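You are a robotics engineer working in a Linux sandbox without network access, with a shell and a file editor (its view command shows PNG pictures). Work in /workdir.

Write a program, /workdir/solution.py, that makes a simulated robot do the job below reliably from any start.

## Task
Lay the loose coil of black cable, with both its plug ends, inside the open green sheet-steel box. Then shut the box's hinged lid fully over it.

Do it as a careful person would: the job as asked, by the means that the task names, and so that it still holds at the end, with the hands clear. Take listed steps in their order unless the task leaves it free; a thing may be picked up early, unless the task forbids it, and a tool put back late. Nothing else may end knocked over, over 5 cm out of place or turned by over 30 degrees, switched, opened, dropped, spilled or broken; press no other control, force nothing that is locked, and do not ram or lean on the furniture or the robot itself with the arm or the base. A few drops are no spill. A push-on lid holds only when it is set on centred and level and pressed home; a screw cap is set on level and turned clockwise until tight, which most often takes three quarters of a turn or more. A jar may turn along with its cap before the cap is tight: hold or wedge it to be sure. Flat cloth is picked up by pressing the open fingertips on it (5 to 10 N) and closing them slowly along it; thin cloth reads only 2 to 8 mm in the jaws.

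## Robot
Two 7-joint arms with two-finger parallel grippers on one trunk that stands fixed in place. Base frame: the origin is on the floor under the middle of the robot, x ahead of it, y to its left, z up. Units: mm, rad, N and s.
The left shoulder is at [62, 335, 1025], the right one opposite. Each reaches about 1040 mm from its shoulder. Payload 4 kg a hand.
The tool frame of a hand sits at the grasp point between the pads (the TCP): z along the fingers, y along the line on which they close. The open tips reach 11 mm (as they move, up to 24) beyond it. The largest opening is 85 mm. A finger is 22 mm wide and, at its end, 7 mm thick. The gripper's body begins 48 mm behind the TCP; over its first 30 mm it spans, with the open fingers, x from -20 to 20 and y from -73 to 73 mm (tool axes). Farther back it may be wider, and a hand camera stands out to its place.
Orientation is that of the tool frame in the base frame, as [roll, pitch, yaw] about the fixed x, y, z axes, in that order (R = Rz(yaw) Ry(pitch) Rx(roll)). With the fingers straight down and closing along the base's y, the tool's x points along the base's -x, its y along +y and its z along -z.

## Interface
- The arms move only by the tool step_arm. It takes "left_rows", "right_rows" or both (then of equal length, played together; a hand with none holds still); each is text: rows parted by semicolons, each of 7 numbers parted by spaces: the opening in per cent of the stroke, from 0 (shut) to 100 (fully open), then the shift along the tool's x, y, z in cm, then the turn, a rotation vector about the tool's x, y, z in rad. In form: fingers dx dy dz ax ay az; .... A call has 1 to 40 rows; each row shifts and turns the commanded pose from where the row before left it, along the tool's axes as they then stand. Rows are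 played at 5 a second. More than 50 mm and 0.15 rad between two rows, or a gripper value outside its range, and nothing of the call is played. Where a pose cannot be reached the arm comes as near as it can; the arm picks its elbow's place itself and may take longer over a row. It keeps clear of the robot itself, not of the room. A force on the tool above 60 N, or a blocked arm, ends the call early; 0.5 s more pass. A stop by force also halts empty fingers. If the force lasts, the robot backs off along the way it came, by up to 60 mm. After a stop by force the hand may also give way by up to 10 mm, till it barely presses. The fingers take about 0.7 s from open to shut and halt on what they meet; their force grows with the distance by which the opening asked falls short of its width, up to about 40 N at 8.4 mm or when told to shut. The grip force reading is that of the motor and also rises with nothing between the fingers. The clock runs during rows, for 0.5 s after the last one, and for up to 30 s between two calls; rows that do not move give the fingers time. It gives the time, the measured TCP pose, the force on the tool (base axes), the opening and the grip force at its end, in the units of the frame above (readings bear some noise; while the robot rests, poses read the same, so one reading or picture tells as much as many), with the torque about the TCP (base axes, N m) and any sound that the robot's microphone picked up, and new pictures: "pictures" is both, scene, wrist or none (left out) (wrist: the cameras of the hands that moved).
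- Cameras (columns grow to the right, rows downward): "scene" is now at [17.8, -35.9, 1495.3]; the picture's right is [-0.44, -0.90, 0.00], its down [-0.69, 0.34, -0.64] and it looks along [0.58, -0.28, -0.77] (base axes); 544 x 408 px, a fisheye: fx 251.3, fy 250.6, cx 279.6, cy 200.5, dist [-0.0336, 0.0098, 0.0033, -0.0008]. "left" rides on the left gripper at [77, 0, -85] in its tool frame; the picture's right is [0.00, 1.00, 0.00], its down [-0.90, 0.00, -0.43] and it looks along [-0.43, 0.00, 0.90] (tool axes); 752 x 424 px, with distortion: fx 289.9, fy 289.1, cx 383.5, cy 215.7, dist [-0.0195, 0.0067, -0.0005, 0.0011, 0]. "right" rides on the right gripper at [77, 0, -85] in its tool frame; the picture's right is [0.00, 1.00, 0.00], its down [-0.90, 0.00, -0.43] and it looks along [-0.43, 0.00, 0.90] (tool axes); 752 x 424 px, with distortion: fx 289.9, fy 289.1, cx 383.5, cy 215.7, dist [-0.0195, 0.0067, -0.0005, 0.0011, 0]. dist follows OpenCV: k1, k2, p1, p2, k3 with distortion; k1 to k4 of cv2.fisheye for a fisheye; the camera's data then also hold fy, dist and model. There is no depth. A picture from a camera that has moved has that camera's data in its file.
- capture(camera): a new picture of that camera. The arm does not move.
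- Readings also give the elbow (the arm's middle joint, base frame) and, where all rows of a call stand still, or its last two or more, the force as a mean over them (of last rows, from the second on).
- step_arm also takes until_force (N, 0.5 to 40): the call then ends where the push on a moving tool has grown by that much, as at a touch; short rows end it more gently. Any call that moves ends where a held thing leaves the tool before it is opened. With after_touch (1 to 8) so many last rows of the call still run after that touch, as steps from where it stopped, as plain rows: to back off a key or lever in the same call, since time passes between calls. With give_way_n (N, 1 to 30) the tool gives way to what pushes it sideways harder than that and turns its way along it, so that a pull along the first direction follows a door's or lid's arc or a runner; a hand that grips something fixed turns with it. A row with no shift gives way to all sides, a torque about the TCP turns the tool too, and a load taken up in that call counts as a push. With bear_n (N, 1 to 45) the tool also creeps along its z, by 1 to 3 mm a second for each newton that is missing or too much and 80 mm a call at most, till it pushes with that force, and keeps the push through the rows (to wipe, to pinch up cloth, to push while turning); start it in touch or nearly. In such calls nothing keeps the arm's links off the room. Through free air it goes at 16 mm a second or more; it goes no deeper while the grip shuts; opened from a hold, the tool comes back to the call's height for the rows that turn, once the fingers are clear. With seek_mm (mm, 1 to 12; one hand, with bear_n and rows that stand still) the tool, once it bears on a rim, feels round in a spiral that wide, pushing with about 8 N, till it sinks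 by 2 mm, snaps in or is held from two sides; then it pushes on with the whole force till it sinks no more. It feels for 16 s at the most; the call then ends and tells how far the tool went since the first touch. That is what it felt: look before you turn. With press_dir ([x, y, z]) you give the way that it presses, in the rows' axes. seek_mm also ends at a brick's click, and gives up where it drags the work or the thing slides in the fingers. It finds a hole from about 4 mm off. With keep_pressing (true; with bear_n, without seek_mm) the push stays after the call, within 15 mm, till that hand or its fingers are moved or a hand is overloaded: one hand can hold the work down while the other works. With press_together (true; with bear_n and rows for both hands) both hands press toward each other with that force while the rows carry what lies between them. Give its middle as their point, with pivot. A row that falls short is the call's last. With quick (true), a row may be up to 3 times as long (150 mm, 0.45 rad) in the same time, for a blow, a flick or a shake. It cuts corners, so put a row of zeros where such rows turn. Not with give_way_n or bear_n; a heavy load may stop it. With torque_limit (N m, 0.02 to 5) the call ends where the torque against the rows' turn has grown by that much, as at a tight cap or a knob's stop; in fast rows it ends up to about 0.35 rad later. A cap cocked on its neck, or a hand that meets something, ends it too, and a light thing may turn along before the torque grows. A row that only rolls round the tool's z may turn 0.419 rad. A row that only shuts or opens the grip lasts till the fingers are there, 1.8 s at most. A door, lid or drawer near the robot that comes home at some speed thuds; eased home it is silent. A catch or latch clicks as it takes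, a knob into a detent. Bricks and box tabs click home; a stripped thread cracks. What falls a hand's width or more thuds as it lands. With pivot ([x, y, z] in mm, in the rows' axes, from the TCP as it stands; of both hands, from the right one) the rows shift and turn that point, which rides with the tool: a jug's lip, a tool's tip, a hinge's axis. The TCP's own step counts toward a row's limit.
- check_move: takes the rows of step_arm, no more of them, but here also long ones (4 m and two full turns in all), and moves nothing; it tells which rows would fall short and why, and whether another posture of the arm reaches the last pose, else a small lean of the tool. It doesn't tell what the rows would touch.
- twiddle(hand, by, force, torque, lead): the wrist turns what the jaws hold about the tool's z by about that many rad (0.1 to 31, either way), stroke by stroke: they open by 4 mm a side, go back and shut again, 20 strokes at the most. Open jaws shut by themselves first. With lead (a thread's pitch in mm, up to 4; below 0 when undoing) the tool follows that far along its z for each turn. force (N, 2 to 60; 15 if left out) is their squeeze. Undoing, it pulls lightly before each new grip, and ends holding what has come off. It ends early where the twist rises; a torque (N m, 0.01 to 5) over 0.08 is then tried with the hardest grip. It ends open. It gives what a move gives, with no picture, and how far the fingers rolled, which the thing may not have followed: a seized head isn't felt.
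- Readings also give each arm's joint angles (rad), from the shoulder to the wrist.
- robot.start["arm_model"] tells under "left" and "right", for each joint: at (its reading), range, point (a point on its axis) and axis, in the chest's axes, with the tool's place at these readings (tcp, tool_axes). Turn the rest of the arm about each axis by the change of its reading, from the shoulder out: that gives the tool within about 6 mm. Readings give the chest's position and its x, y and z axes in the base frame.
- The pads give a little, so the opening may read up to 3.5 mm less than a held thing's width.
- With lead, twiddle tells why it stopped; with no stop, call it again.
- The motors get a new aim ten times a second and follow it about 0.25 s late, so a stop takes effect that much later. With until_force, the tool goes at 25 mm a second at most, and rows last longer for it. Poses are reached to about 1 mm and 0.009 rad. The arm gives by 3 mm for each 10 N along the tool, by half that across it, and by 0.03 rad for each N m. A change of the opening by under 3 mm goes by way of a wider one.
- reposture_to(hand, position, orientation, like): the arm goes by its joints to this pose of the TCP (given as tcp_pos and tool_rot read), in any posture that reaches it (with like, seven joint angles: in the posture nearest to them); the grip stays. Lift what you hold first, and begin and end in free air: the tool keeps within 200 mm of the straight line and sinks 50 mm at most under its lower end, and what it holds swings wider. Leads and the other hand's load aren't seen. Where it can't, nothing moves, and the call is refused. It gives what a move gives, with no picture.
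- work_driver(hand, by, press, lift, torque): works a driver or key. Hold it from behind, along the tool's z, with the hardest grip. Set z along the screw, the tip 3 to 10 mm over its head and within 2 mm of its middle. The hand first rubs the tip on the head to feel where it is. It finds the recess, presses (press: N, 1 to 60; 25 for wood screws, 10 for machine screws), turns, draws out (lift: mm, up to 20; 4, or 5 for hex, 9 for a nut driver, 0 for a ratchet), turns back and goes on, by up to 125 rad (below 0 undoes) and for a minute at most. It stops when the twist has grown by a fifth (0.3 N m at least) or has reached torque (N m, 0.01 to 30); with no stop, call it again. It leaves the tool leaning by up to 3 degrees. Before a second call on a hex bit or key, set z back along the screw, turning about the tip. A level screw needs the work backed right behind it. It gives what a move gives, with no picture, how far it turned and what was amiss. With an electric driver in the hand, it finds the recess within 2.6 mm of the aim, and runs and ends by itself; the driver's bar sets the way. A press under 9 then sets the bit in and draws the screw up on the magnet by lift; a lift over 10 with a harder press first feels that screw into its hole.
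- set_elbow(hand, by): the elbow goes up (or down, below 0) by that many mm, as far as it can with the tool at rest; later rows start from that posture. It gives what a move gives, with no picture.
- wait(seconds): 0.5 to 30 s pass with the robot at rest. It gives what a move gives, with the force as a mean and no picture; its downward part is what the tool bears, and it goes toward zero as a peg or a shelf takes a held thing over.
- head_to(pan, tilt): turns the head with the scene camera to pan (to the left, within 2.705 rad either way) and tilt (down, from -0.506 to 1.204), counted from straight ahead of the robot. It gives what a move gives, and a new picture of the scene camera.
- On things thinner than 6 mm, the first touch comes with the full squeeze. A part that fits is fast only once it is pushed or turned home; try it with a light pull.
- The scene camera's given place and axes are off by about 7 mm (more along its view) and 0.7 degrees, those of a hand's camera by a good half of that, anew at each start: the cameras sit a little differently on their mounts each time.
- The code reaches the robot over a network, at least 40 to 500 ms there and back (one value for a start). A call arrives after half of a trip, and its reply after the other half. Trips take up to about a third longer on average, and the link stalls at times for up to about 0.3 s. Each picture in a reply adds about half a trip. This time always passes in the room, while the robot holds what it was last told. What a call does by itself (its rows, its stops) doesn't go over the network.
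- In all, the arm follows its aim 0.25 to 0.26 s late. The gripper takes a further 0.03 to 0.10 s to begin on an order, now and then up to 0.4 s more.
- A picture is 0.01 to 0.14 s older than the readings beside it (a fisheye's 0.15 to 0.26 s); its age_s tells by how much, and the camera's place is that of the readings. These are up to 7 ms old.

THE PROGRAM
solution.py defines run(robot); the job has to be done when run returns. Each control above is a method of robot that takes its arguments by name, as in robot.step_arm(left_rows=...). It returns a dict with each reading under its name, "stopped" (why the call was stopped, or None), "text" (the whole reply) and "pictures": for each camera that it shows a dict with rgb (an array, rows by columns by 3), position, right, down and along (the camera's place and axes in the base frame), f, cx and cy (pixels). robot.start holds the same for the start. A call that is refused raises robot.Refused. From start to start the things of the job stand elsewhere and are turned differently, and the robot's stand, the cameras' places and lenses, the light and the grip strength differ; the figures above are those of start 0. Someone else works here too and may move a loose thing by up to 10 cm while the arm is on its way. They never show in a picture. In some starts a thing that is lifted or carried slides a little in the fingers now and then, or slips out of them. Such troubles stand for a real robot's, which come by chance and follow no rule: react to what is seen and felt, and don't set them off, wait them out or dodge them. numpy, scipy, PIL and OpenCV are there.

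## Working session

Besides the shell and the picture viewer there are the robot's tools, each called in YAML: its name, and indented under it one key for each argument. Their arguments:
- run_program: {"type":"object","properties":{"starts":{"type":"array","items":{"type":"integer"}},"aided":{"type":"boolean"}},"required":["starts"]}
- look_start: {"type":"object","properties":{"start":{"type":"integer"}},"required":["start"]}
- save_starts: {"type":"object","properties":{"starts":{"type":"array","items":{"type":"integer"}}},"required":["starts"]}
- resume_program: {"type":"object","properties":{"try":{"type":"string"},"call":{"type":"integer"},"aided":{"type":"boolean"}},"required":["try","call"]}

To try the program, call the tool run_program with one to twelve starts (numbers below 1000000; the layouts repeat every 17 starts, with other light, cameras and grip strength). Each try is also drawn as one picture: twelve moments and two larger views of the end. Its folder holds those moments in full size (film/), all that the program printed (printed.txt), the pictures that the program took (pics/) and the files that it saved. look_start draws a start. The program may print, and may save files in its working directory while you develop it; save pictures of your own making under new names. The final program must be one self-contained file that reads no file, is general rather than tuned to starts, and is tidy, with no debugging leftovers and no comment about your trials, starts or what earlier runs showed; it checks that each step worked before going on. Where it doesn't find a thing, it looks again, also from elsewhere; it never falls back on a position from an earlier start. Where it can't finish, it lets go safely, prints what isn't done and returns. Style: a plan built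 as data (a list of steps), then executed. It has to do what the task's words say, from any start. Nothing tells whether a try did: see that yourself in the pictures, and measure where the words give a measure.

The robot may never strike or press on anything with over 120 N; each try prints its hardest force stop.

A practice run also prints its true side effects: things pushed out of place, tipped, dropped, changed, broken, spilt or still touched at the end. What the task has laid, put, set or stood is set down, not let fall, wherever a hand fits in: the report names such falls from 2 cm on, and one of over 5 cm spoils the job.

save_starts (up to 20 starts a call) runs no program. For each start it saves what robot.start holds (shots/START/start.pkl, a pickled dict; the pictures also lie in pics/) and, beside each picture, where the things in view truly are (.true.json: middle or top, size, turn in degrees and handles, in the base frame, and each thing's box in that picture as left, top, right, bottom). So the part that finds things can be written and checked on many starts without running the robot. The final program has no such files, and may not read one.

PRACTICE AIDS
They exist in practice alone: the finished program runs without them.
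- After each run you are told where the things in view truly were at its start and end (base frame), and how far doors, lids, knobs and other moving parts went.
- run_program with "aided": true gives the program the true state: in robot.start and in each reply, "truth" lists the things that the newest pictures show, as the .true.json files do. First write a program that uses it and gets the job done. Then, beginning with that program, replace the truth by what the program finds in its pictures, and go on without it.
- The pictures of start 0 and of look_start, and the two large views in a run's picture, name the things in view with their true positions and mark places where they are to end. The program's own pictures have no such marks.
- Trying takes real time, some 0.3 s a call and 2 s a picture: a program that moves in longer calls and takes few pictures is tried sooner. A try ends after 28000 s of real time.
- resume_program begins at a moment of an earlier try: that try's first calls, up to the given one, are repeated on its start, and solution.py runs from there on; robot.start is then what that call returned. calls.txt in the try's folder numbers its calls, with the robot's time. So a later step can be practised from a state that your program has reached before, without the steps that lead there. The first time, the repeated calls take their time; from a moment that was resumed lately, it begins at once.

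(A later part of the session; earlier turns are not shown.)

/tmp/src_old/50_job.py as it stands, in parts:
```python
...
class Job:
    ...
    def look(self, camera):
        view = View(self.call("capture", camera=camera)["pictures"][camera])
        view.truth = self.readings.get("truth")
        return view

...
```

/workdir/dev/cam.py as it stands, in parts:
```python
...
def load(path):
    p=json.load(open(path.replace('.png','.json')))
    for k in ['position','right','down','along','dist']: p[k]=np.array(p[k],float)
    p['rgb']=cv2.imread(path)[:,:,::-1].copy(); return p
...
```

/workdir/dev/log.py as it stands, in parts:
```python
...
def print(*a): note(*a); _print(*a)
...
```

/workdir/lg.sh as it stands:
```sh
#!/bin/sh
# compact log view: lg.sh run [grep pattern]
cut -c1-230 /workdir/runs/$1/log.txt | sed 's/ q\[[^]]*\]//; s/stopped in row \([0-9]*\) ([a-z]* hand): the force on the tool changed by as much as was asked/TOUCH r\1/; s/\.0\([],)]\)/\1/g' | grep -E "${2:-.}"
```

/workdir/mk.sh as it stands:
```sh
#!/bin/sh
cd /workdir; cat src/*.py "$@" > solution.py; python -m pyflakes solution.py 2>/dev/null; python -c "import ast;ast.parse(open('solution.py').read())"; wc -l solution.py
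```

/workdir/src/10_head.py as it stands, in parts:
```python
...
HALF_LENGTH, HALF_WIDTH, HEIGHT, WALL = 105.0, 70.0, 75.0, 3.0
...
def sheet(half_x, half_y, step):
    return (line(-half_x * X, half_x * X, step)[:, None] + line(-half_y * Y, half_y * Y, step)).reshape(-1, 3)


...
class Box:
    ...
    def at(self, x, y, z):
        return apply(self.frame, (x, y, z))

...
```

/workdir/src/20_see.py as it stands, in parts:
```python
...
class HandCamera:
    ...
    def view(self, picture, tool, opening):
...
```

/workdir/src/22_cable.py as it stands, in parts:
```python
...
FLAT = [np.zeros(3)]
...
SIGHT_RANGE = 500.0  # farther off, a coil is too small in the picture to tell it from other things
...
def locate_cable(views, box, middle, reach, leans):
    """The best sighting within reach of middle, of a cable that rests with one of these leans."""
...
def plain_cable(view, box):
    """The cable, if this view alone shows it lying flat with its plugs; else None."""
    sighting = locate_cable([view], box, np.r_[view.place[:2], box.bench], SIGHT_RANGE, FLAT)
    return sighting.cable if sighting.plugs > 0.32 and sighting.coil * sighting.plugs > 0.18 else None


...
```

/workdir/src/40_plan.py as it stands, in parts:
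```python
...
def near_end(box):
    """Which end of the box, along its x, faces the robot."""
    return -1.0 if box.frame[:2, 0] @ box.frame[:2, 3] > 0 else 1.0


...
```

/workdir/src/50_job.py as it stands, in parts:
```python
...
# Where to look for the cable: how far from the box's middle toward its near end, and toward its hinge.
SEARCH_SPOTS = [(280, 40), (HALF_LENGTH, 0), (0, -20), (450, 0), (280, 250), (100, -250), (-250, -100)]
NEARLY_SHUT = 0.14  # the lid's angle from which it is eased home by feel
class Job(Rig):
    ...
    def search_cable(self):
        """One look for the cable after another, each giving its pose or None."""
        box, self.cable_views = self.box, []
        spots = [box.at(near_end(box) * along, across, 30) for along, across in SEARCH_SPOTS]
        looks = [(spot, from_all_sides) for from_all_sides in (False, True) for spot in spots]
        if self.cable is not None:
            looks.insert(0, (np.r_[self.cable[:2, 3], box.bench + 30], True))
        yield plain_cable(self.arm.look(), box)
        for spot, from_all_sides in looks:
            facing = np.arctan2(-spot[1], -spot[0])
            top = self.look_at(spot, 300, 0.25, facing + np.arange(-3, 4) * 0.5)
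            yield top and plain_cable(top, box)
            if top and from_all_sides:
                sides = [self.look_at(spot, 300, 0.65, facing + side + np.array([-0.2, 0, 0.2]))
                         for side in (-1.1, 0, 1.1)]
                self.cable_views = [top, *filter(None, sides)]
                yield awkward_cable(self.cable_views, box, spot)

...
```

run_program:
  starts: [112,113,114,115,116,117,118,119,120,121,122,123]

```text
start 112: the program ran to its end; ended at 150 s after 46 calls; force stops 0; side effects: none; picture: runs/038_start112/film.png
truly, at the start (base frame, mm): coiled cable middle [578.0, 75.0, 787.0], turned 128.0 degrees; steel battery box top [693.0, -156.0, 783.0], turned -45.0 degrees; battery box lid middle [759.0, -89.0, 927.0], turned to 105.0 degrees (shut 0.0, open 105.0)
truly, at the end (base frame, mm): battery box lid middle [689.0, -156.0, 859.0], turned to -0.0 degrees (shut 0.0, open 105.0)
truly, parts that move: battery box lid turns from 0 (shut) to 105 (open) degrees: 105 at the start, -0 to 105 on the way, -0 at the end; beeper switch turns from -16 (shut) to 16 (open) degrees: -16 at the start, -16 to -16 on the way, -16 at the end; transmitter model wheel turns from 0 (shut) to 360 (open) degrees: -0 at the start, -0 to -0 on the way, -0 at the end; pitch stick turns from 0 (shut) to 24 (open) degrees: -0.1 at the start, -0.1 to -0.1 on the way, -0.1 at the end; roll stick turns from 0 (shut) to 22 (open) degrees: -0 at the start, -0 to -0 on the way, -0 at the end; transmitter back key slides from 0 (shut) to 1 (open) mm: -0 at the start, -0 to -0 on the way, -0 at the end; throttle stick turns from -24 (shut) to 24 (open) degrees: -24 at the start, -24 to -24 on the way, -24 at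 the end
The cable lies in the box and the lid is shut.

start 113: the program ran to its end; ended at 167 s after 46 calls; force stops 0; side effects: none; picture: runs/038_start113/film.png
truly, at the start (base frame, mm): coiled cable middle [620.0, 109.0, 787.0], turned 18.0 degrees; steel battery box top [693.0, -156.0, 783.0], turned -45.0 degrees; battery box lid middle [759.0, -89.0, 927.0], turned to 105.0 degrees (shut 0.0, open 105.0)
truly, at the end (base frame, mm): battery box lid middle [690.0, -156.0, 859.0], turned to -0.0 degrees (shut 0.0, open 105.0)
truly, parts that move: battery box lid turns from 0 (shut) to 105 (open) degrees: 105 at the start, -0 to 105 on the way, -0 at the end; beeper switch turns from -16 (shut) to 16 (open) degrees: -16 at the start, -16 to -16 on the way, -16 at the end; transmitter model wheel turns from 0 (shut) to 360 (open) degrees: -0 at the start, -0 to -0 on the way, -0 at the end; pitch stick turns from 0 (shut) to 24 (open) degrees: -0.1 at the start, -0.1 to -0.1 on the way, -0.1 at the end; roll stick turns from 0 (shut) to 22 (open) degrees: -0 at the start, -0 to -0 on the way, -0 at the end; yaw stick turns from 0 (shut) to 22 (open) degrees: -0 at the start, -0 to -0 on the way, -0 at the end
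The cable lies in the box and the lid is shut.

start 114: the program ran to its end; ended at 158 s after 44 calls; force stops 0; side effects: none; picture: runs/038_start114/film.png
truly, at the start (base frame, mm): coiled cable middle [580.0, 90.0, 787.0], turned 16.0 degrees; steel battery box top [693.0, -85.0, 783.0], turned -45.0 degrees; battery box lid middle [759.0, -19.0, 927.0], turned to 105.0 degrees (shut 0.0, open 105.0)
truly, at the end (base frame, mm): battery box lid middle [691.0, -85.0, 859.0], turned to -0.0 degrees (shut 0.0, open 105.0)
truly, parts that move: battery box lid turns from 0 (shut) to 105 (open) degrees: 105 at the start, -0 to 105 on the way, -0 at the end; transmitter model wheel turns from 0 (shut) to 360 (open) degrees: -0 at the start, -0 to -0 on the way, -0 at the end; throttle stick turns from -24 (shut) to 24 (open) degrees: -24 at the start, -24 to -24 on the way, -24 at the end; roll stick turns from 0 (shut) to 22 (open) degrees: -0 at the start, -0 to -0 on the way, -0 at the end; yaw stick turns from 0 (shut) to 22 (open) degrees: -0 at the start, -0 to -0 on the way, -0 at the end
The cable lies in the box and the lid is shut.

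start 115: the program ran to its end; ended at 166 s after 52 calls; force stops 0; side effects: none; picture: runs/038_start115/film.png
truly, at the start (base frame, mm): coiled cable middle [435.0, 46.0, 787.0], turned -45.0 degrees; steel battery box top [693.0, -85.0, 783.0], turned -45.0 degrees; battery box lid middle [759.0, -19.0, 927.0], turned to 105.0 degrees (shut 0.0, open 105.0); steel battery box middle [693.0, -85.0, 817.0], turned -45.0 degrees
truly, at the end (base frame, mm): battery box lid middle [694.0, -83.0, 859.0], turned to -0.0 degrees (shut 0.0, open 105.0)
truly, parts that move: battery box lid turns from 0 (shut) to 105 (open) degrees: 105 at the start, -0 to 105 on the way, -0 at the end; beeper switch turns from -16 (shut) to 16 (open) degrees: -16 at the start, -16 to -16 on the way, -16 at the end; transmitter model wheel turns from 0 (shut) to 360 (open) degrees: -0 at the start, -0 to -0 on the way, -0 at the end; roll stick turns from 0 (shut) to 22 (open) degrees: -0 at the start, -0 to -0 on the way, -0 at the end; throttle stick turns from -24 (shut) to 24 (open) degrees: -24 at the start, -24 to -24 on the way, -24 at the end; yaw stick turns from 0 (shut) to 22 (open) degrees: -0 at the start, -0 to -0 on the way, -0 at the end; arm switch turns from -16 (shut) to 16 (open) degrees: -16 at the start, -16 to -16 on the way, -16 at the end
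Could not pinch the coil: the cable no longer lies where it was seen.
The cable lies in the box and the lid is shut.

start 116: the program ran to its end; ended at 230 s after 73 calls; force stops 0; side effects: none; picture: runs/038_start116/film.png
truly, at the start (base frame, mm): coiled cable middle [519.0, 119.0, 787.0], turned -151.0 degrees; steel battery box top [728.0, -120.0, 783.0], turned -45.0 degrees; battery box lid middle [794.0, -54.0, 927.0], turned to 105.0 degrees (shut 0.0, open 105.0); steel battery box middle [728.0, -120.0, 817.0], turned -45.0 degrees
truly, at the end (base frame, mm): battery box lid middle [729.0, -122.0, 859.0], turned to -0.0 degrees (shut 0.0, open 105.0)
truly, parts that move: battery box lid turns from 0 (shut) to 105 (open) degrees: 105 at the start, -0 to 105 on the way, -0 at the end; arm switch turns from -16 (shut) to 16 (open) degrees: -16 at the start, -16 to -16 on the way, -16 at the end
Could not carry the cable: the right hand was stopped in row 9 (right hand): the held thing left the tool; the commanded pose is now the measured one.
Could not carry the cable: the right hand was stopped in row 17 (right hand): the held thing left the tool; the commanded pose is now the measured one.
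The cable lies in the box and the lid is shut.

start 117: the program ran to its end; ended at 191 s after 56 calls; force stops 0; side effects: none; picture: runs/038_start117/film.png
truly, at the start (base frame, mm): coiled cable middle [369.0, 168.0, 787.0], turned 7.0 degrees; steel battery box top [693.0, -85.0, 783.0], turned -45.0 degrees; battery box lid middle [759.0, -19.0, 927.0], turned to 105.0 degrees (shut 0.0, open 105.0)
truly, at the end (base frame, mm): battery box lid middle [690.0, -85.0, 859.0], turned to -0.0 degrees (shut 0.0, open 105.0)
truly, parts that move: battery box lid turns from 0 (shut) to 105 (open) degrees: 105 at the start, 0 to 105 on the way, -0 at the end; transmitter model wheel turns from 0 (shut) to 360 (open) degrees: -0 at the start, -0 to -0 on the way, -0 at the end; roll stick turns from 0 (shut) to 22 (open) degrees: -0 at the start, -0 to -0 on the way, -0 at the end; throttle stick turns from -24 (shut) to 24 (open) degrees: -24 at the start, -24 to -24 on the way, -24 at the end; yaw stick turns from 0 (shut) to 22 (open) degrees: -0 at the start, -0 to -0 on the way, -0 at the end; arm switch turns from -16 (shut) to 16 (open) degrees: -16 at the start, -16 to -16 on the way, -16 at the end
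Could not pinch the coil: the cable no longer lies where it was seen.
The cable lies in the box and the lid is shut.

start 118: the program ran to its end; ended at 160 s after 45 calls; force stops 0; side effects: none; picture: runs/038_start118/film.png
truly, at the start (base frame, mm): coiled cable middle [448.0, -3.0, 787.0], turned -54.0 degrees; steel battery box top [658.0, -120.0, 783.0], turned -45.0 degrees; battery box lid middle [724.0, -54.0, 927.0], turned to 105.0 degrees (shut 0.0, open 105.0); steel battery box middle [658.0, -120.0, 817.0], turned -45.0 degrees; orange left-turning propeller middle [761.0, 54.0, 783.0], turned -126.0 degrees
truly, at the end (base frame, mm): battery box lid middle [655.0, -120.0, 859.0], turned to -0.0 degrees (shut 0.0, open 105.0)
truly, parts that move: battery box lid turns from 0 (shut) to 105 (open) degrees: 105 at the start, 0 to 105 on the way, -0 at the end; beeper switch turns from -16 (shut) to 16 (open) degrees: -16 at the start, -16 to -16 on the way, -16 at the end; transmitter model wheel turns from 0 (shut) to 360 (open) degrees: -0 at the start, -0 to -0 on the way, -0 at the end; arm switch turns from -16 (shut) to 16 (open) degrees: -16 at the start, -16 to -16 on the way, -16 at the end; roll stick turns from 0 (shut) to 22 (open) degrees: -0 at the start, -0 to -0 on the way, -0 at the end; throttle stick turns from -24 (shut) to 24 (open) degrees: -24 at the start, -24 to -24 on the way, -24 at the end; yaw stick turns from 0 (shut) to 22 (open) degrees: -0 at the start, -0 to -0 on the way, -0 at the end
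The cable lies in the box and the lid is shut.

start 119: the program ran to its end; ended at 166 s after 53 calls; force stops 0; side effects: none; picture: runs/038_start119/film.png
truly, at the start (base frame, mm): coiled cable middle [500.0, 92.0, 787.0], turned -135.0 degrees; steel battery box top [693.0, -156.0, 783.0], turned -45.0 degrees; battery box lid middle [759.0, -89.0, 927.0], turned to 105.0 degrees (shut 0.0, open 105.0); steel battery box middle [693.0, -156.0, 817.0], turned -45.0 degrees
truly, at the end (base frame, mm): battery box lid middle [693.0, -156.0, 859.0], turned to -0.0 degrees (shut 0.0, open 105.0)
truly, parts that move: battery box lid turns from 0 (shut) to 105 (open) degrees: 105 at the start, -0 to 105 on the way, -0 at the end; beeper switch turns from -16 (shut) to 16 (open) degrees: -16 at the start, -16 to -16 on the way, -16 at the end; transmitter model wheel turns from 0 (shut) to 360 (open) degrees: -0 at the start, -0 to -0 on the way, -0 at the end; pitch stick turns from 0 (shut) to 24 (open) degrees: -0.1 at the start, -0.1 to -0.1 on the way, -0.1 at the end; roll stick turns from 0 (shut) to 22 (open) degrees: -0 at the start, -0 to -0 on the way, -0 at the end; yaw stick turns from 0 (shut) to 22 (open) degrees: -0 at the start, -0 to -0 on the way, -0 at the end; arm switch turns from -16 (shut) to 16 (open) degrees: -16 at the start, -16 to -16 on the way, -16 at the end
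Could not pinch the coil: the cable no longer lies where it was seen.
The cable lies in the box and the lid is shut.

start 120: the program ran to its end; ended at 154 s after 46 calls; force stops 0; side effects: none; picture: runs/038_start120/film.png
truly, at the start (base frame, mm): coiled cable middle [514.0, 169.0, 787.0], turned -92.0 degrees; steel battery box top [658.0, -120.0, 783.0], turned -45.0 degrees; battery box lid middle [724.0, -54.0, 927.0], turned to 105.0 degrees (shut 0.0, open 105.0); steel battery box middle [658.0, -120.0, 817.0], turned -45.0 degrees
truly, at the end (base frame, mm): battery box lid middle [655.0, -120.0, 859.0], turned to -0.0 degrees (shut 0.0, open 105.0)
truly, parts that move: battery box lid turns from 0 (shut) to 105 (open) degrees: 105 at the start, -0 to 105 on the way, -0 at the end; beeper switch turns from -16 (shut) to 16 (open) degrees: -16 at the start, -16 to -16 on the way, -16 at the end; transmitter model wheel turns from 0 (shut) to 360 (open) degrees: -0 at the start, -0 to -0 on the way, -0 at the end; pitch stick turns from 0 (shut) to 24 (open) degrees: -0.1 at the start, -0.1 to -0.1 on the way, -0.1 at the end; roll stick turns from 0 (shut) to 22 (open) degrees: -0 at the start, -0 to -0 on the way, -0 at the end; transmitter back key slides from 0 (shut) to 1 (open) mm: -0 at the start, -0 to -0 on the way, -0 at the end; transmitter cal key slides from 0 (shut) to 1 (open) mm: -0 at the start, -0 to -0 on the way, -0 at the end
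38 ease_lid_home ['heard: thud']
The cable lies in the box and the lid is shut.

start 121: the program ran to its end; ended at 188 s after 52 calls; force stops 0; side effects: none; picture: runs/038_start121/film.png
truly, at the start (base frame, mm): coiled cable middle [456.0, 166.0, 787.0], turned 30.0 degrees; steel battery box top [658.0, -120.0, 783.0], turned -45.0 degrees; battery box lid middle [724.0, -54.0, 927.0], turned to 105.0 degrees (shut 0.0, open 105.0); steel battery box middle [658.0, -120.0, 817.0], turned -45.0 degrees
truly, at the end (base frame, mm): battery box lid middle [655.0, -122.0, 859.0], turned to -0.0 degrees (shut 0.0, open 105.0)
truly, parts that move: battery box lid turns from 0 (shut) to 105 (open) degrees: 105 at the start, -0 to 105 on the way, -0 at the end; transmitter model wheel turns from 0 (shut) to 360 (open) degrees: -0 at the start, -0 to -0 on the way, -0 at the end; pitch stick turns from 0 (shut) to 24 (open) degrees: -0.1 at the start, -0.1 to -0.1 on the way, -0.1 at the end; roll stick turns from 0 (shut) to 22 (open) degrees: -0 at the start, -0 to -0 on the way, -0 at the end; transmitter back key slides from 0 (shut) to 1 (open) mm: -0 at the start, -0 to -0 on the way, -0 at the end
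Could not pinch the coil: the cable no longer lies where it was seen.
The cable lies in the box and the lid is shut.

start 122: the program ran to its end; ended at 211 s after 65 calls; force stops 0; side effects: none; picture: runs/038_start122/film.png
truly, at the start (base frame, mm): coiled cable middle [379.0, 93.0, 787.0], turned 143.0 degrees; steel battery box top [693.0, -85.0, 783.0], turned -45.0 degrees; battery box lid middle [759.0, -19.0, 927.0], turned to 105.0 degrees (shut 0.0, open 105.0); steel battery box middle [693.0, -85.0, 817.0], turned -45.0 degrees
truly, at the end (base frame, mm): battery box lid middle [690.0, -86.0, 859.0], turned to -0.0 degrees (shut 0.0, open 105.0)
truly, parts that move: battery box lid turns from 0 (shut) to 105 (open) degrees: 105 at the start, -0 to 105 on the way, -0 at the end; transmitter model wheel turns from 0 (shut) to 360 (open) degrees: -0 at the start, -0 to -0 on the way, -0 at the end; beeper switch turns from -16 (shut) to 16 (open) degrees: -16 at the start, -16 to -16 on the way, -16 at the end; rear left motor turns from 0 (shut) to 360 (open) degrees: -0 at the start, -0 to -0 on the way, -0 at the end
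The cable lies in the box and the lid is shut.

start 123: the program ran to its end; ended at 166 s after 52 calls; force stops 0; side effects: none; picture: runs/038_start123/film.png
truly, at the start (base frame, mm): coiled cable middle [400.0, 50.0, 787.0], turned -15.0 degrees; steel battery box top [622.0, -85.0, 783.0], turned -45.0 degrees; battery box lid middle [688.0, -19.0, 927.0], turned to 105.0 degrees (shut 0.0, open 105.0)
truly, at the end (base frame, mm): battery box lid middle [620.0, -88.0, 859.0], turned to -0.0 degrees (shut 0.0, open 105.0)
truly, parts that move: battery box lid turns from 0 (shut) to 105 (open) degrees: 105 at the start, -0 to 105 on the way, -0 at the end; transmitter model wheel turns from 0 (shut) to 360 (open) degrees: -0 at the start, -0 to -0 on the way, -0 at the end; roll stick turns from 0 (shut) to 22 (open) degrees: -0 at the start, -0 to -0 on the way, -0 at the end; yaw stick turns from 0 (shut) to 22 (open) degrees: -0 at the start, -0 to -0 on the way, -0 at the end
Could not pinch the coil: the cable no longer lies where it was seen.
The cable lies in the box and the lid is shut.
```

```bash
cd /workdir && cat > dev/sheet.py <<'EOF'
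import sys,glob,pickle,cv2,numpy as np
sys.path.insert(0,'.')
tiles=[]
for d in sorted(sum((glob.glob(f'runs/{r}_start*') for r in sys.argv[1:]),[])):
    S=[s for s in pickle.load(open(d+'/shots.pkl','rb')) if s['step']=='check_cable'][-1]
    im=cv2.imdecode(S['pic']['png'],1)[:330,150:620].astype(np.float32)
    im=(255*(im/255)**0.7).astype(np.uint8)
    im=cv2.resize(im,(320,225),interpolation=cv2.INTER_AREA)
    cv2.putText(im,d.split('start')[1],(4,16),0,0.6,(255,255,0),2); tiles.append(im)
while len(tiles)%4: tiles.append(0*tiles[0])
cv2.imwrite('dev/sheet.png',np.vstack([np.hstack(tiles[i:i+4]) for i in range(0,len(tiles),4)])[...,::-1])
EOF
python dev/sheet.py 035 038; ./lg.sh 038_start122 | cut -c1-150 | head -64
```

```text
  1        find_box PIC scene None None None
  2        find_box PIC right None None None
  3        find_box PIC left None None None
      > locate_box [700.5 -83.2 781.8] yaw 316.7 lid 105.0 2.0s
  4    7.7 find_box l [373.9, 500.4, 1140.7] w85.3 F[-0.1, 0.3, 0.1]  
  5   23.1 find_box r [608, -137.5, 1121.7] w85.0 F[0.6, 0.7, 0.3]  
  6   24.3 find_box r [665.3, -120.6, 1071.9] w85.0 F[0.1, 0.4, 0.7]  
  7        find_box PIC right None None None
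      > fit_box score 0.67 [694.4 -81.3 779.4] yaw 314.7 lid 105.0 0.5s
  8        find_cable PIC right None None None
      > locate_cable score 0.97 coil 0.75 plugs 0.29 at [377.6 100.3 786.4] yaw 142 tilt 0 1.5s
  9   30.0 find_cable r [605.2, -138.2, 1118.4] w85.0 F[-0.5, -1.1, -0.3]  
 10   32.8 find_cable r [373.3, -500.4, 1140.8] w85.0 F[-0.1, -0.3, -0.2]  
 11   36.3 find_cable l [528.8, 146.2, 1015] w85.3 F[-0.3, 0.1, 0]  
 12        find_cable PIC left None None None
      > locate_cable score 0.48 coil 0.43 plugs 0.10 at [421.3  78.1 786.4] yaw -19 tilt 0 1.2s
 13   40.5 find_cable l [622.1, -4.7, 1013.5] w85.3 F[0.1, -0.5, -0.1]  
 14        find_cable PIC left None None None
      > locate_cable score 0.38 coil 0.32 plugs 0.20 at [804.4 249.5 786.4] yaw -89 tilt 0 1.0s
 15   44.4 find_cable l [510.1, 64.6, 1120.9] w85.3 F[0.4, 0.2, 0.1]  
 16   47.4 find_cable l [373.5, 500.5, 1140.4] w85.3 F[-0.6, 0.4, 0.3]  
 17   52.2 find_cable r [661.9, -117.7, 1012.5] w85.0 F[-0.1, 0.9, 0.1]  
 18        find_cable PIC right None None None
      > locate_cable score 0.67 coil 0.60 plugs 0.12 at [407.5  99.3 786.4] yaw 39 tilt 0 1.2s
 19   59.0 find_cable r [375.8, 240.7, 1015.5] w85.0 F[0.1, -0.2, 1.1]  
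 20        find_cable PIC right None None None
      > locate_cable score 0.48 coil 0.43 plugs 0.10 at [246.4 130.1 786.4] yaw 109 tilt 0 1.2s
 21   63.8 find_cable r [314.3, 127, 1118.9] w85.0 F[0.9, -0.1, 0.4]  
 22   67.9 find_cable r [373.1, -499.6, 1139.8] w85.0 F[-0.2, -0.1, 0.3]  
 23   71.2 find_cable l [677.5, 295.5, 1014.4] w85.3 F[1.2, -0.5, -0.4]  
 24        find_cable PIC left None None None
      > locate_cable score 0.40 coil 0.29 plugs 0.36 at [715.  530.6 786.4] yaw 24 tilt 0 1.5s
 25   78.1 find_cable l [449.2, -186.7, 1010.1] w85.3 F[0.5, 0, 0.3]  
 26        find_cable PIC left None None None
      > locate_cable score 1.18 coil 0.75 plugs 0.58 at [380.5  91.6 786.4] yaw 142 tilt 0 1.8s
      > plan_transfer right around 195 lean 0.00 IN turn 0.4 goal tilt 0.00 3.7s
 27   87.0 reach_for_cable l [377.4, -88.2, 1120.6] w85.3 F[0.1, 0, 0]  
 28   90.9 reach_for_cable l [373.3, 500.2, 1140.5] w85.3 F[-0.2, -0.2, -0.7]  
 29   95.5 reach_for_cable r [416.1, 61.1, 1118.7] w85.0 F[-0.6, -0.9, 0.2]  
 30   97.7 reach_for_cable r [423.2, 68.8, 882.1] w36.5 F[-0.2, 0.3, 0.5]  
 31        reach_for_cable PIC right None None None
      > follow_cable score 1.27 coil 0.80 plugs 0.60 at [377.9  94.7 786.4] yaw 141 tilt 0 0.7s
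 32  101.2 pinch_cable r [419.6, 71, 827.4] w36.0 F[-0.2, -0.9, 1]  
 33        pinch_cable PIC right None None None
      > follow_cable score 1.15 coil 0.72 plugs 0.60 at [377.3  93.7 786.4] yaw 141 tilt 0 0.6s
 34  105.5 pinch_cable r [420.6, 69.6, 802.9] w36.3 F[0, -1.1, 1] TOUCH r8 
 35  106.3 pinch_cable r [420.8, 69.6, 805] w36.3 F[0.4, 0, -0.1]  
 36  108.0 pinch_cable r [420.8, 69.7, 804.9] w13.4 F[0.4, -0.1, 0.1]  
 37  109.0 lift_cable r [420.7, 70.3, 830.7] w13.4 F[-0.3, -0.7, -1.6]  
 38  112.4 carry_cable r [605.1, 2.3, 901.9] w13.4 F[-0.6, 0.3, 0.1]  
 39        aim_into_box PIC right None None None
      > fit_cable score 1.15 coil 0.72 plugs 0.62 at [573.1  38.3 884.9] yaw 120 tilt 4 0.5s
 40  123.2 set_cable_down r [716.7, -105.6, 906.2] w13.4 F[0.1, -0.2, -1.2]  
 41  129.1 set_cable_down r [715.7, -105, 811.3] w13.4 F[1, -0.4, 1.5] TOUCH r26 
 42  129.9 set_cable_down r [716.4, -105.3, 811.7] w13.4 F[0.6, -0.1, -0.4]  
 43  131.5 set_cable_down r [716.5, -105.4, 812.6] w32.4 F[-0.2, 1, 0.3]  
 44  132.9 set_cable_down r [711.7, -106.2, 908.3] w32.4 F[0.3, 0.2, 0.6]  
 45        check_cable PIC right None None None
      > locate_cable score 1.14 coil 0.76 plugs 0.50 at [687.6 -66.6 789.4] yaw 120 tilt 0 1.7s
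 46  138.8 reach_for_handle r [582.3, -154.2, 1118.8] w32.4 F[1.2, -0.7, 0.3]  
 47  142.2 reach_for_handle r [373.2, -500.7, 1141.6] w32.4 F[0.2, -1.1, 0.4]  
 48  157.9 reach_for_handle l [694.7, 178, 1119.1] w85.3 F[0.1, 0, -0.3]  
 49  159.8 reach_for_handle l [693.4, 179.5, 947] w50.6 F[-0.8, -0.4, -0.4]  
 50        reach_for_handle PIC left None None None
```

View /workdir/dev/sheet.png

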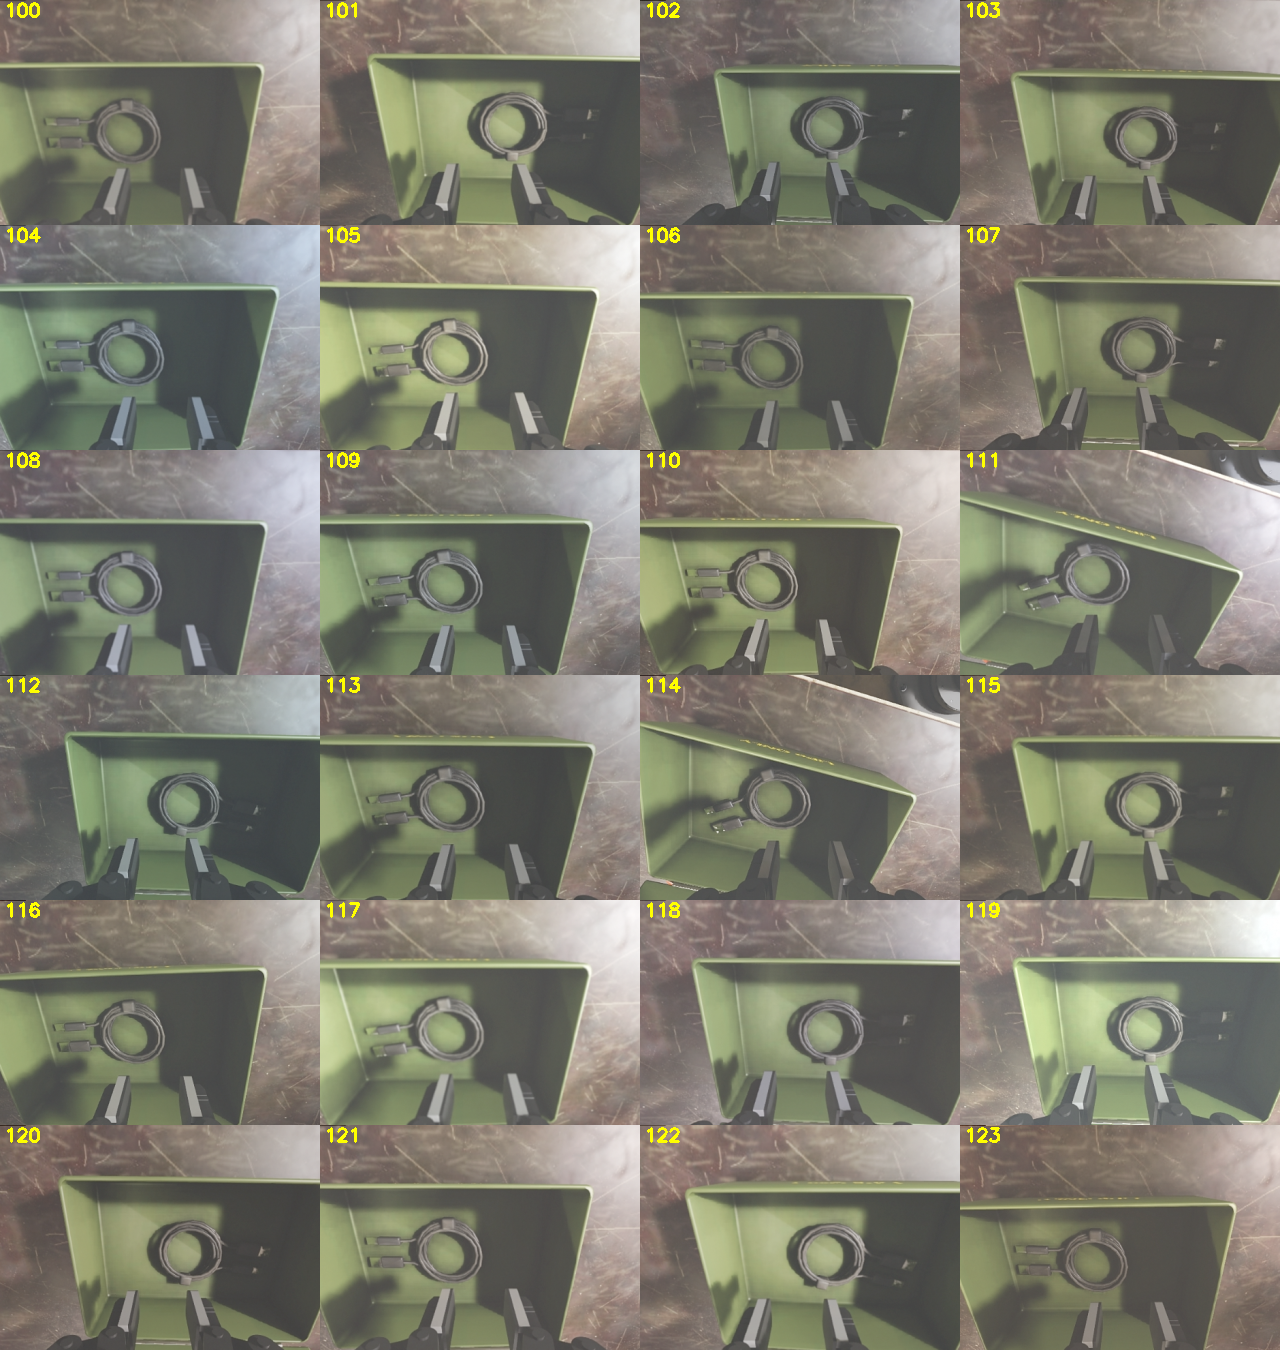

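```bash
cd /workdir && cat > dev/where.py <<'EOF'
import glob,json,numpy as np,re
out=set()
for f in glob.glob('shots/*/pics/*scene*.true.json'):
    T={}
    J=json.load(open(f)); J=J if isinstance(J,list) else J.get('things',J)
    for t in J: T.setdefault(t['name'],{}).update(t)
    c=T.get('coiled cable'); b=T.get('steel battery box')
    if c and b:
        d=np.array(c['centre'][:2])-np.array((b.get('centre') or b['top'])[:2])
        out.add((int(-(d@[.707,-.707])),int(d@[.707,.707])))
print(sorted(out))
EOF
python dev/where.py; grep -n "plain_cable" src/* dev/*.py | cut -c1-140; for r in 035 038 013; do for d in runs/${r}_start*; do grep -m1 -A1 "find_cable PIC" $d/log.txt | tail -1 | cut -c22-54; done; done | sort -k6 | awk '{printf "%s/%s ",$4,$6}'
```

```text
[(203, 43), (231, -65), (238, 135), (239, -26), (244, 82), (252, -61), (271, 98), (275, -89), (297, 81), (306, 102), (311, 38), (316, 21), (345, 59), (347, -96), (354, -66), (400, 111), (407, -50)]
src/22_cable.py:78:def plain_cable(view, box):
src/50_job.py:30:        yield plain_cable(self.arm.look(), box)
src/50_job.py:34:            yield top and plain_cable(top, box)
0.36/0.10 0.35/0.11 0.34/0.12 0.34/0.14 0.35/0.16 0.32/0.17 0.44/0.20 0.34/0.21 0.32/0.22 0.33/0.22 0.33/0.22 0.34/0.22 0.33/0.23 0.33/0.23 0.44/0.24 0.30/0.25 0.36/0.25 0.32/0.26 0.29/0.28 0.30/0.28 0.68/0.28 0.29/0.29 0.75/0.29 0.68/0.42 0.69/0.43 0.71/0.44 0.69/0.45 0.73/0.45 0.59/0.46 0.74/0.46 0.70/0.47 0.71/0.47 0.74/0.48 0.67/0.50 0.73/0.50 0.70/0.57 
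```

```bash
cd /workdir && python - <<'EOF'
def sub(path,a,b):
    s=open(path).read(); assert s.count(a)==1,(path,a,s.count(a)); open(path,'w').write(s.replace(a,b))
sub('src/22_cable.py','''def plain_cable(view, box):
    """The cable, if this view alone shows it lying flat with its plugs; else None."""
    sighting = locate_cable([view], box, np.r_[view.place[:2], box.bench], SIGHT_RANGE, FLAT)
    return''','''def flat_cable(view, box):
    """The best sighting, in this view alone, of the cable lying flat."""
    return locate_cable([view], box, np.r_[view.place[:2], box.bench], SIGHT_RANGE, FLAT)


def if_plain(sighting):
    """The cable, if both its coil and its plugs show plainly; else None."""
    return''')
sub('src/50_job.py','''        box, self.cable_views = self.box, []
        spots = [box.at(near_end(box) * along, across, 30) for along, across in SEARCH_SPOTS]
''','''        box, self.cable_views = self.box, []
        glimpse = flat_cable(self.arm.look(), box)
        yield if_plain(glimpse)
        spots = [box.at(near_end(box) * along, across, 30) for along, across in SEARCH_SPOTS]
        if glimpse.coil > 0.55:
            spots.insert(0, np.r_[glimpse.cable[:2, 3], box.bench + 30])
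''')
sub('src/50_job.py','''        yield plain_cable(self.arm.look(), box)
''','')
sub('src/50_job.py','''yield top and plain_cable(top, box)''','''yield top and if_plain(flat_cable(top, box))''')
sub('src/50_job.py','''SEARCH_SPOTS = [(280, 40), (HALF_LENGTH, 0), (0, -20), (450, 0), (280, 250), (100, -250), (-250, -100)]''','''SEARCH_SPOTS = [(280, 40), (380, -90), (HALF_LENGTH, 0), (0, -20), (450, 80), (280, 250), (100, -250), (-250, -100)]''')
EOF
sed -n 1,45p src/50_job.py; ./mk.sh dev/log.py
```

```text
# ---------------------------------------------------------------- the job

# Where to look for the cable: how far from the box's middle toward its near end, and toward its hinge.
SEARCH_SPOTS = [(280, 40), (380, -90), (HALF_LENGTH, 0), (0, -20), (450, 80), (280, 250), (100, -250), (-250, -100)]
NEARLY_SHUT = 0.14  # the lid's angle from which it is eased home by feel


class Job(Rig):
    """What is known of the things, and the steps of the job."""

    def __init__(self, robot):
        super().__init__(robot)
        self.cable = None  # its pose, as last known
        self.cable_views = []  # the views that show how a propped-up cable rests
        self.laid = False  # whether it has been set down since it was last picked up
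        self.failed_pinches = []
        self.hold = self.route = self.handle_grip = None
        self.handle_tries = 0
        self.trail = []  # the hand's poses since it began to take hold of something

    # ---- means

    def search_cable(self):
        """One look for the cable after another, each giving its pose or None."""
        box, self.cable_views = self.box, []
        glimpse = flat_cable(self.arm.look(), box)
        yield if_plain(glimpse)
        spots = [box.at(near_end(box) * along, across, 30) for along, across in SEARCH_SPOTS]
        if glimpse.coil > 0.55:
            spots.insert(0, np.r_[glimpse.cable[:2, 3], box.bench + 30])
        looks = [(spot, from_all_sides) for from_all_sides in (False, True) for spot in spots]
        if self.cable is not None:
            looks.insert(0, (np.r_[self.cable[:2, 3], box.bench + 30], True))
        for spot, from_all_sides in looks:
            facing = np.arctan2(-spot[1], -spot[0])
            top = self.look_at(spot, 300, 0.25, facing + np.arange(-3, 4) * 0.5)
            yield top and if_plain(flat_cable(top, box))
            if top and from_all_sides:
                sides = [self.look_at(spot, 300, 0.65, facing + side + np.array([-0.2, 0, 0.2]))
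                         for side in (-1.1, 0, 1.1)]
                self.cable_views = [top, *filter(None, sides)]
                yield awkward_cable(self.cable_views, box, spot)

    def confirm_cable(self, tolerance):
        """A new sighting of the cable, which must show it about where it was found."""
1358 solution.py
```

run_program:
  starts: [139,207,334,471,528,645,762,889,913,1047,2158,3266]

```text
start 139: the program ran to its end; ended at 173 s after 47 calls; force stops 0; side effects: none; picture: runs/039_start139/film.png
truly, at the start (base frame, mm): coiled cable middle [379.0, 93.0, 787.0], turned 143.0 degrees; steel battery box top [693.0, -85.0, 783.0], turned -45.0 degrees; battery box lid middle [759.0, -19.0, 927.0], turned to 105.0 degrees (shut 0.0, open 105.0)
truly, at the end (base frame, mm): battery box lid middle [691.0, -87.0, 859.0], turned to -0.0 degrees (shut 0.0, open 105.0)
truly, parts that move: battery box lid turns from 0 (shut) to 105 (open) degrees: 105 at the start, -0 to 105 on the way, -0 at the end; transmitter model wheel turns from 0 (shut) to 360 (open) degrees: -0 at the start, -0 to -0 on the way, -0 at the end; roll stick turns from 0 (shut) to 22 (open) degrees: -0 at the start, -0 to -0 on the way, -0 at the end
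The cable lies in the box and the lid is shut.

start 207: the program ran to its end; ended at 165 s after 47 calls; force stops 0; side effects: none; picture: runs/039_start207/film.png
truly, at the start (base frame, mm): coiled cable middle [379.0, 93.0, 787.0], turned 143.0 degrees; steel battery box top [693.0, -85.0, 783.0], turned -45.0 degrees; battery box lid middle [759.0, -19.0, 927.0], turned to 105.0 degrees (shut 0.0, open 105.0)
truly, at the end (base frame, mm): battery box lid middle [693.0, -86.0, 859.0], turned to -0.0 degrees (shut 0.0, open 105.0)
truly, parts that move: battery box lid turns from 0 (shut) to 105 (open) degrees: 105 at the start, -0 to 105 on the way, -0 at the end; transmitter model wheel turns from 0 (shut) to 360 (open) degrees: -0 at the start, -0 to -0 on the way, -0 at the end; pitch stick turns from 0 (shut) to 24 (open) degrees: -0.1 at the start, -0.1 to -0.1 on the way, -0.1 at the end; roll stick turns from 0 (shut) to 22 (open) degrees: -0 at the start, -0 to -0 on the way, -0 at the end; throttle stick turns from -24 (shut) to 24 (open) degrees: -24 at the start, -24 to -24 on the way, -24 at the end; yaw stick turns from 0 (shut) to 22 (open) degrees: -0 at the start, -0 to -0 on the way, -0 at the end
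39 ease_lid_home ['heard: thud']
The cable lies in the box and the lid is shut.

start 334: the program ran to its end; ended at 180 s after 58 calls; force stops 0; side effects: none; picture: runs/039_start334/film.png
truly, at the start (base frame, mm): coiled cable middle [620.0, 109.0, 787.0], turned 18.0 degrees; steel battery box top [693.0, -156.0, 783.0], turned -45.0 degrees; battery box lid middle [759.0, -89.0, 927.0], turned to 105.0 degrees (shut 0.0, open 105.0)
truly, at the end (base frame, mm): battery box lid middle [691.0, -156.0, 859.0], turned to -0.0 degrees (shut 0.0, open 105.0)
truly, parts that move: battery box lid turns from 0 (shut) to 105 (open) degrees: 105 at the start, -0 to 105 on the way, -0 at the end; beeper switch turns from -16 (shut) to 16 (open) degrees: -16 at the start, -16 to -16 on the way, -16 at the end; transmitter model wheel turns from 0 (shut) to 360 (open) degrees: -0 at the start, -0 to -0 on the way, -0 at the end; pitch stick turns from 0 (shut) to 24 (open) degrees: -0.1 at the start, -0.1 to -0.1 on the way, -0.1 at the end; roll stick turns from 0 (shut) to 22 (open) degrees: -0 at the start, -0 to -0 on the way, -0 at the end; yaw stick turns from 0 (shut) to 22 (open) degrees: -0 at the start, -0 to -0 on the way, -0 at the end; arm switch turns from -16 (shut) to 16 (open) degrees: -16 at the start, -16 to -16 on the way, -16 at the end
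Could not carry the cable: the right hand was stopped in row 14 (right hand): the held thing left the tool; the commanded pose is now the measured one.
50 ease_lid_home ['heard: thud']
The cable lies in the box and the lid is shut.

start 471: the program ran to its end; ended at 153 s after 44 calls; force stops 0; side effects: none; picture: runs/039_start471/film.png
truly, at the start (base frame, mm): coiled cable middle [580.0, 90.0, 787.0], turned 16.0 degrees; steel battery box top [693.0, -85.0, 783.0], turned -45.0 degrees; battery box lid middle [759.0, -19.0, 927.0], turned to 105.0 degrees (shut 0.0, open 105.0)
truly, at the end (base frame, mm): battery box lid middle [692.0, -86.0, 859.0], turned to -0.0 degrees (shut 0.0, open 105.0)
truly, parts that move: battery box lid turns from 0 (shut) to 105 (open) degrees: 105 at the start, -0 to 105 on the way, -0 at the end; transmitter model wheel turns from 0 (shut) to 360 (open) degrees: -0 at the start, -0 to -0 on the way, -0 at the end; roll stick turns from 0 (shut) to 22 (open) degrees: -0 at the start, -0 to -0 on the way, -0 at the end; throttle stick turns from -24 (shut) to 24 (open) degrees: -24 at the start, -24 to -24 on the way, -24 at the end; yaw stick turns from 0 (shut) to 22 (open) degrees: -0 at the start, -0 to -0 on the way, -0 at the end
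The cable lies in the box and the lid is shut.

start 528: the program ran to its end; ended at 162 s after 47 calls; force stops 0; side effects: none; picture: runs/039_start528/film.png
truly, at the start (base frame, mm): coiled cable middle [514.0, 169.0, 787.0], turned -92.0 degrees; steel battery box top [658.0, -120.0, 783.0], turned -45.0 degrees; battery box lid middle [724.0, -54.0, 927.0], turned to 105.0 degrees (shut 0.0, open 105.0); steel battery box middle [658.0, -120.0, 817.0], turned -45.0 degrees
truly, at the end (base frame, mm): battery box lid middle [655.0, -122.0, 859.0], turned to -0.0 degrees (shut 0.0, open 105.0)
truly, parts that move: battery box lid turns from 0 (shut) to 105 (open) degrees: 105 at the start, -0 to 105 on the way, -0 at the end; beeper switch turns from -16 (shut) to 16 (open) degrees: -16 at the start, -16 to -16 on the way, -16 at the end; pitch stick turns from 0 (shut) to 24 (open) degrees: -0.1 at the start, -0.1 to -0.1 on the way, -0.1 at the end; transmitter model wheel turns from 0 (shut) to 360 (open) degrees: -0 at the start, -0 to -0 on the way, -0 at the end; arm switch turns from -16 (shut) to 16 (open) degrees: -16 at the start, -16 to -16 on the way, -16 at the end; roll stick turns from 0 (shut) to 22 (open) degrees: -0 at the start, -0 to -0 on the way, -0 at the end; throttle stick turns from -24 (shut) to 24 (open) degrees: -24 at the start, -24 to -24 on the way, -24 at the end; transmitter back key slides from 0 (shut) to 1 (open) mm: -0 at the start, -0 to -0 on the way, -0 at the end
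The cable lies in the box and the lid is shut.

start 645: the program ran to its end; ended at 165 s after 45 calls; force stops 0; side effects: none; picture: runs/039_start645/film.png
truly, at the start (base frame, mm): coiled cable middle [448.0, -3.0, 787.0], turned -54.0 degrees; steel battery box top [658.0, -120.0, 783.0], turned -45.0 degrees; battery box lid middle [724.0, -54.0, 927.0], turned to 105.0 degrees (shut 0.0, open 105.0); steel battery box middle [658.0, -120.0, 817.0], turned -45.0 degrees
truly, at the end (base frame, mm): battery box lid middle [656.0, -119.0, 859.0], turned to -0.0 degrees (shut 0.0, open 105.0)
truly, parts that move: battery box lid turns from 0 (shut) to 105 (open) degrees: 105 at the start, -0 to 105 on the way, -0 at the end; transmitter model wheel turns from 0 (shut) to 360 (open) degrees: -0 at the start, -0 to -0 on the way, -0 at the end; pitch stick turns from 0 (shut) to 24 (open) degrees: -0.1 at the start, -0.1 to -0.1 on the way, -0.1 at the end; roll stick turns from 0 (shut) to 22 (open) degrees: -0 at the start, -0 to -0 on the way, -0 at the end; transmitter back key slides from 0 (shut) to 1 (open) mm: -0 at the start, -0 to -0 on the way, -0 at the end; throttle stick turns from -24 (shut) to 24 (open) degrees: -24 at the start, -24 to -24 on the way, -24 at the end; arm switch turns from -16 (shut) to 16 (open) degrees: -16 at the start, -16 to -16 on the way, -16 at the end
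37 ease_lid_home ['heard: thud']
The cable lies in the box and the lid is shut.

start 762: the program ran to its end; ended at 181 s after 47 calls; force stops 0; side effects: none; picture: runs/039_start762/film.png
truly, at the start (base frame, mm): coiled cable middle [519.0, 119.0, 787.0], turned -151.0 degrees; steel battery box top [728.0, -120.0, 783.0], turned -45.0 degrees; battery box lid middle [794.0, -54.0, 927.0], turned to 105.0 degrees (shut 0.0, open 105.0)
truly, at the end (base frame, mm): battery box lid middle [728.0, -121.0, 859.0], turned to -0.0 degrees (shut 0.0, open 105.0)
truly, parts that move: battery box lid turns from 0 (shut) to 105 (open) degrees: 105 at the start, -0 to 105 on the way, -0 at the end; transmitter model wheel turns from 0 (shut) to 360 (open) degrees: -0 at the start, -0 to -0 on the way, -0 at the end; roll stick turns from 0 (shut) to 22 (open) degrees: -0 at the start, -0 to -0 on the way, -0 at the end; yaw stick turns from 0 (shut) to 22 (open) degrees: -0 at the start, -0 to -0 on the way, -0 at the end
The cable lies in the box and the lid is shut.

start 889: the program ran to its end; ended at 156 s after 46 calls; force stops 0; side effects: none; picture: runs/039_start889/film.png
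truly, at the start (base frame, mm): coiled cable middle [536.0, 142.0, 787.0], turned 153.0 degrees; steel battery box top [658.0, -120.0, 783.0], turned -45.0 degrees; battery box lid middle [724.0, -54.0, 927.0], turned to 105.0 degrees (shut 0.0, open 105.0); steel battery box middle [658.0, -120.0, 817.0], turned -45.0 degrees
truly, at the end (base frame, mm): battery box lid middle [655.0, -119.0, 859.0], turned to -0.0 degrees (shut 0.0, open 105.0)
truly, parts that move: battery box lid turns from 0 (shut) to 105 (open) degrees: 105 at the start, 0 to 105 on the way, -0 at the end; beeper switch turns from -16 (shut) to 16 (open) degrees: -16 at the start, -16 to -16 on the way, -16 at the end; transmitter model wheel turns from 0 (shut) to 360 (open) degrees: -0 at the start, -0 to -0 on the way, -0 at the end; pitch stick turns from 0 (shut) to 24 (open) degrees: -0.1 at the start, -0.1 to -0.1 on the way, -0.1 at the end; roll stick turns from 0 (shut) to 22 (open) degrees: -0 at the start, -0 to -0 on the way, -0 at the end; throttle stick turns from -24 (shut) to 24 (open) degrees: -24 at the start, -24 to -24 on the way, -24 at the end; yaw stick turns from 0 (shut) to 22 (open) degrees: -0 at the start, -0 to -0 on the way, -0 at the end
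The cable lies in the box and the lid is shut.

start 913: the program ran to its end; ended at 164 s after 44 calls; force stops 0; side effects: none; picture: runs/039_start913/film.png
truly, at the start (base frame, mm): coiled cable middle [580.0, 90.0, 787.0], turned 16.0 degrees; steel battery box top [693.0, -85.0, 783.0], turned -45.0 degrees; battery box lid middle [759.0, -19.0, 927.0], turned to 105.0 degrees (shut 0.0, open 105.0)
truly, at the end (base frame, mm): battery box lid middle [691.0, -88.0, 859.0], turned to -0.0 degrees (shut 0.0, open 105.0)
truly, parts that move: battery box lid turns from 0 (shut) to 105 (open) degrees: 105 at the start, -0 to 105 on the way, -0 at the end; transmitter model wheel turns from 0 (shut) to 360 (open) degrees: -0 at the start, -0 to -0 on the way, -0 at the end; roll stick turns from 0 (shut) to 22 (open) degrees: -0 at the start, -0 to -0 on the way, -0 at the end; yaw stick turns from 0 (shut) to 22 (open) degrees: -0 at the start, -0 to -0 on the way, -0 at the end
36 ease_lid_home ['heard: thud']
The cable lies in the box and the lid is shut.

start 1047: the program ran to its end; ended at 166 s after 47 calls; force stops 0; side effects: none; picture: runs/039_start1047/film.png
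truly, at the start (base frame, mm): coiled cable middle [578.0, 75.0, 787.0], turned 128.0 degrees; steel battery box top [693.0, -156.0, 783.0], turned -45.0 degrees; battery box lid middle [759.0, -89.0, 927.0], turned to 105.0 degrees (shut 0.0, open 105.0); steel battery box middle [693.0, -156.0, 817.0], turned -45.0 degrees
truly, at the end (base frame, mm): battery box lid middle [690.0, -157.0, 859.0], turned to -0.0 degrees (shut 0.0, open 105.0)
truly, parts that move: battery box lid turns from 0 (shut) to 105 (open) degrees: 105 at the start, -0 to 105 on the way, -0 at the end; beeper switch turns from -16 (shut) to 16 (open) degrees: -16 at the start, -16 to -16 on the way, -16 at the end; transmitter model wheel turns from 0 (shut) to 360 (open) degrees: -0 at the start, -0 to -0 on the way, -0 at the end; roll stick turns from 0 (shut) to 22 (open) degrees: -0 at the start, -0 to -0 on the way, -0 at the end; throttle stick turns from -24 (shut) to 24 (open) degrees: -24 at the start, -24 to -24 on the way, -24 at the end; yaw stick turns from 0 (shut) to 22 (open) degrees: -0 at the start, -0 to -0 on the way, -0 at the end
The cable lies in the box and the lid is shut.

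start 2158: the program ran to its end; ended at 162 s after 44 calls; force stops 0; side effects: none; picture: runs/039_start2158/film.png
truly, at the start (base frame, mm): coiled cable middle [448.0, -3.0, 787.0], turned -54.0 degrees; steel battery box top [658.0, -120.0, 783.0], turned -45.0 degrees; battery box lid middle [724.0, -54.0, 927.0], turned to 105.0 degrees (shut 0.0, open 105.0)
truly, at the end (base frame, mm): battery box lid middle [659.0, -123.0, 859.0], turned to -0.0 degrees (shut 0.0, open 105.0)
truly, parts that move: battery box lid turns from 0 (shut) to 105 (open) degrees: 105 at the start, -0 to 105 on the way, -0 at the end; transmitter model wheel turns from 0 (shut) to 360 (open) degrees: -0 at the start, -0 to -0 on the way, -0 at the end; pitch stick turns from 0 (shut) to 24 (open) degrees: -0.1 at the start, -0.1 to -0.1 on the way, -0.1 at the end; roll stick turns from 0 (shut) to 22 (open) degrees: -0 at the start, -0 to -0 on the way, -0 at the end; throttle stick turns from -24 (shut) to 24 (open) degrees: -24 at the start, -24 to -24 on the way, -24 at the end; yaw stick turns from 0 (shut) to 22 (open) degrees: -0 at the start, -0 to -0 on the way, -0 at the end
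The cable lies in the box and the lid is shut.

start 3266: the program ran to its end; ended at 166 s after 46 calls; force stops 0; side effects: none; picture: runs/039_start3266/film.png
truly, at the start (base frame, mm): coiled cable middle [456.0, 166.0, 787.0], turned 30.0 degrees; steel battery box top [658.0, -120.0, 783.0], turned -45.0 degrees; battery box lid middle [724.0, -54.0, 927.0], turned to 105.0 degrees (shut 0.0, open 105.0); steel battery box middle [658.0, -120.0, 817.0], turned -45.0 degrees
truly, at the end (base frame, mm): battery box lid middle [656.0, -123.0, 859.0], turned to -0.0 degrees (shut 0.0, open 105.0)
truly, parts that move: battery box lid turns from 0 (shut) to 105 (open) degrees: 105 at the start, -0 to 105 on the way, -0 at the end; transmitter model wheel turns from 0 (shut) to 360 (open) degrees: -0 at the start, -0 to -0 on the way, -0 at the end; roll stick turns from 0 (shut) to 22 (open) degrees: -0 at the start, -0 to -0 on the way, -0 at the end; yaw stick turns from 0 (shut) to 22 (open) degrees: -0 at the start, -0 to -0 on the way, -0 at the end
The cable lies in the box and the lid is shut.
```

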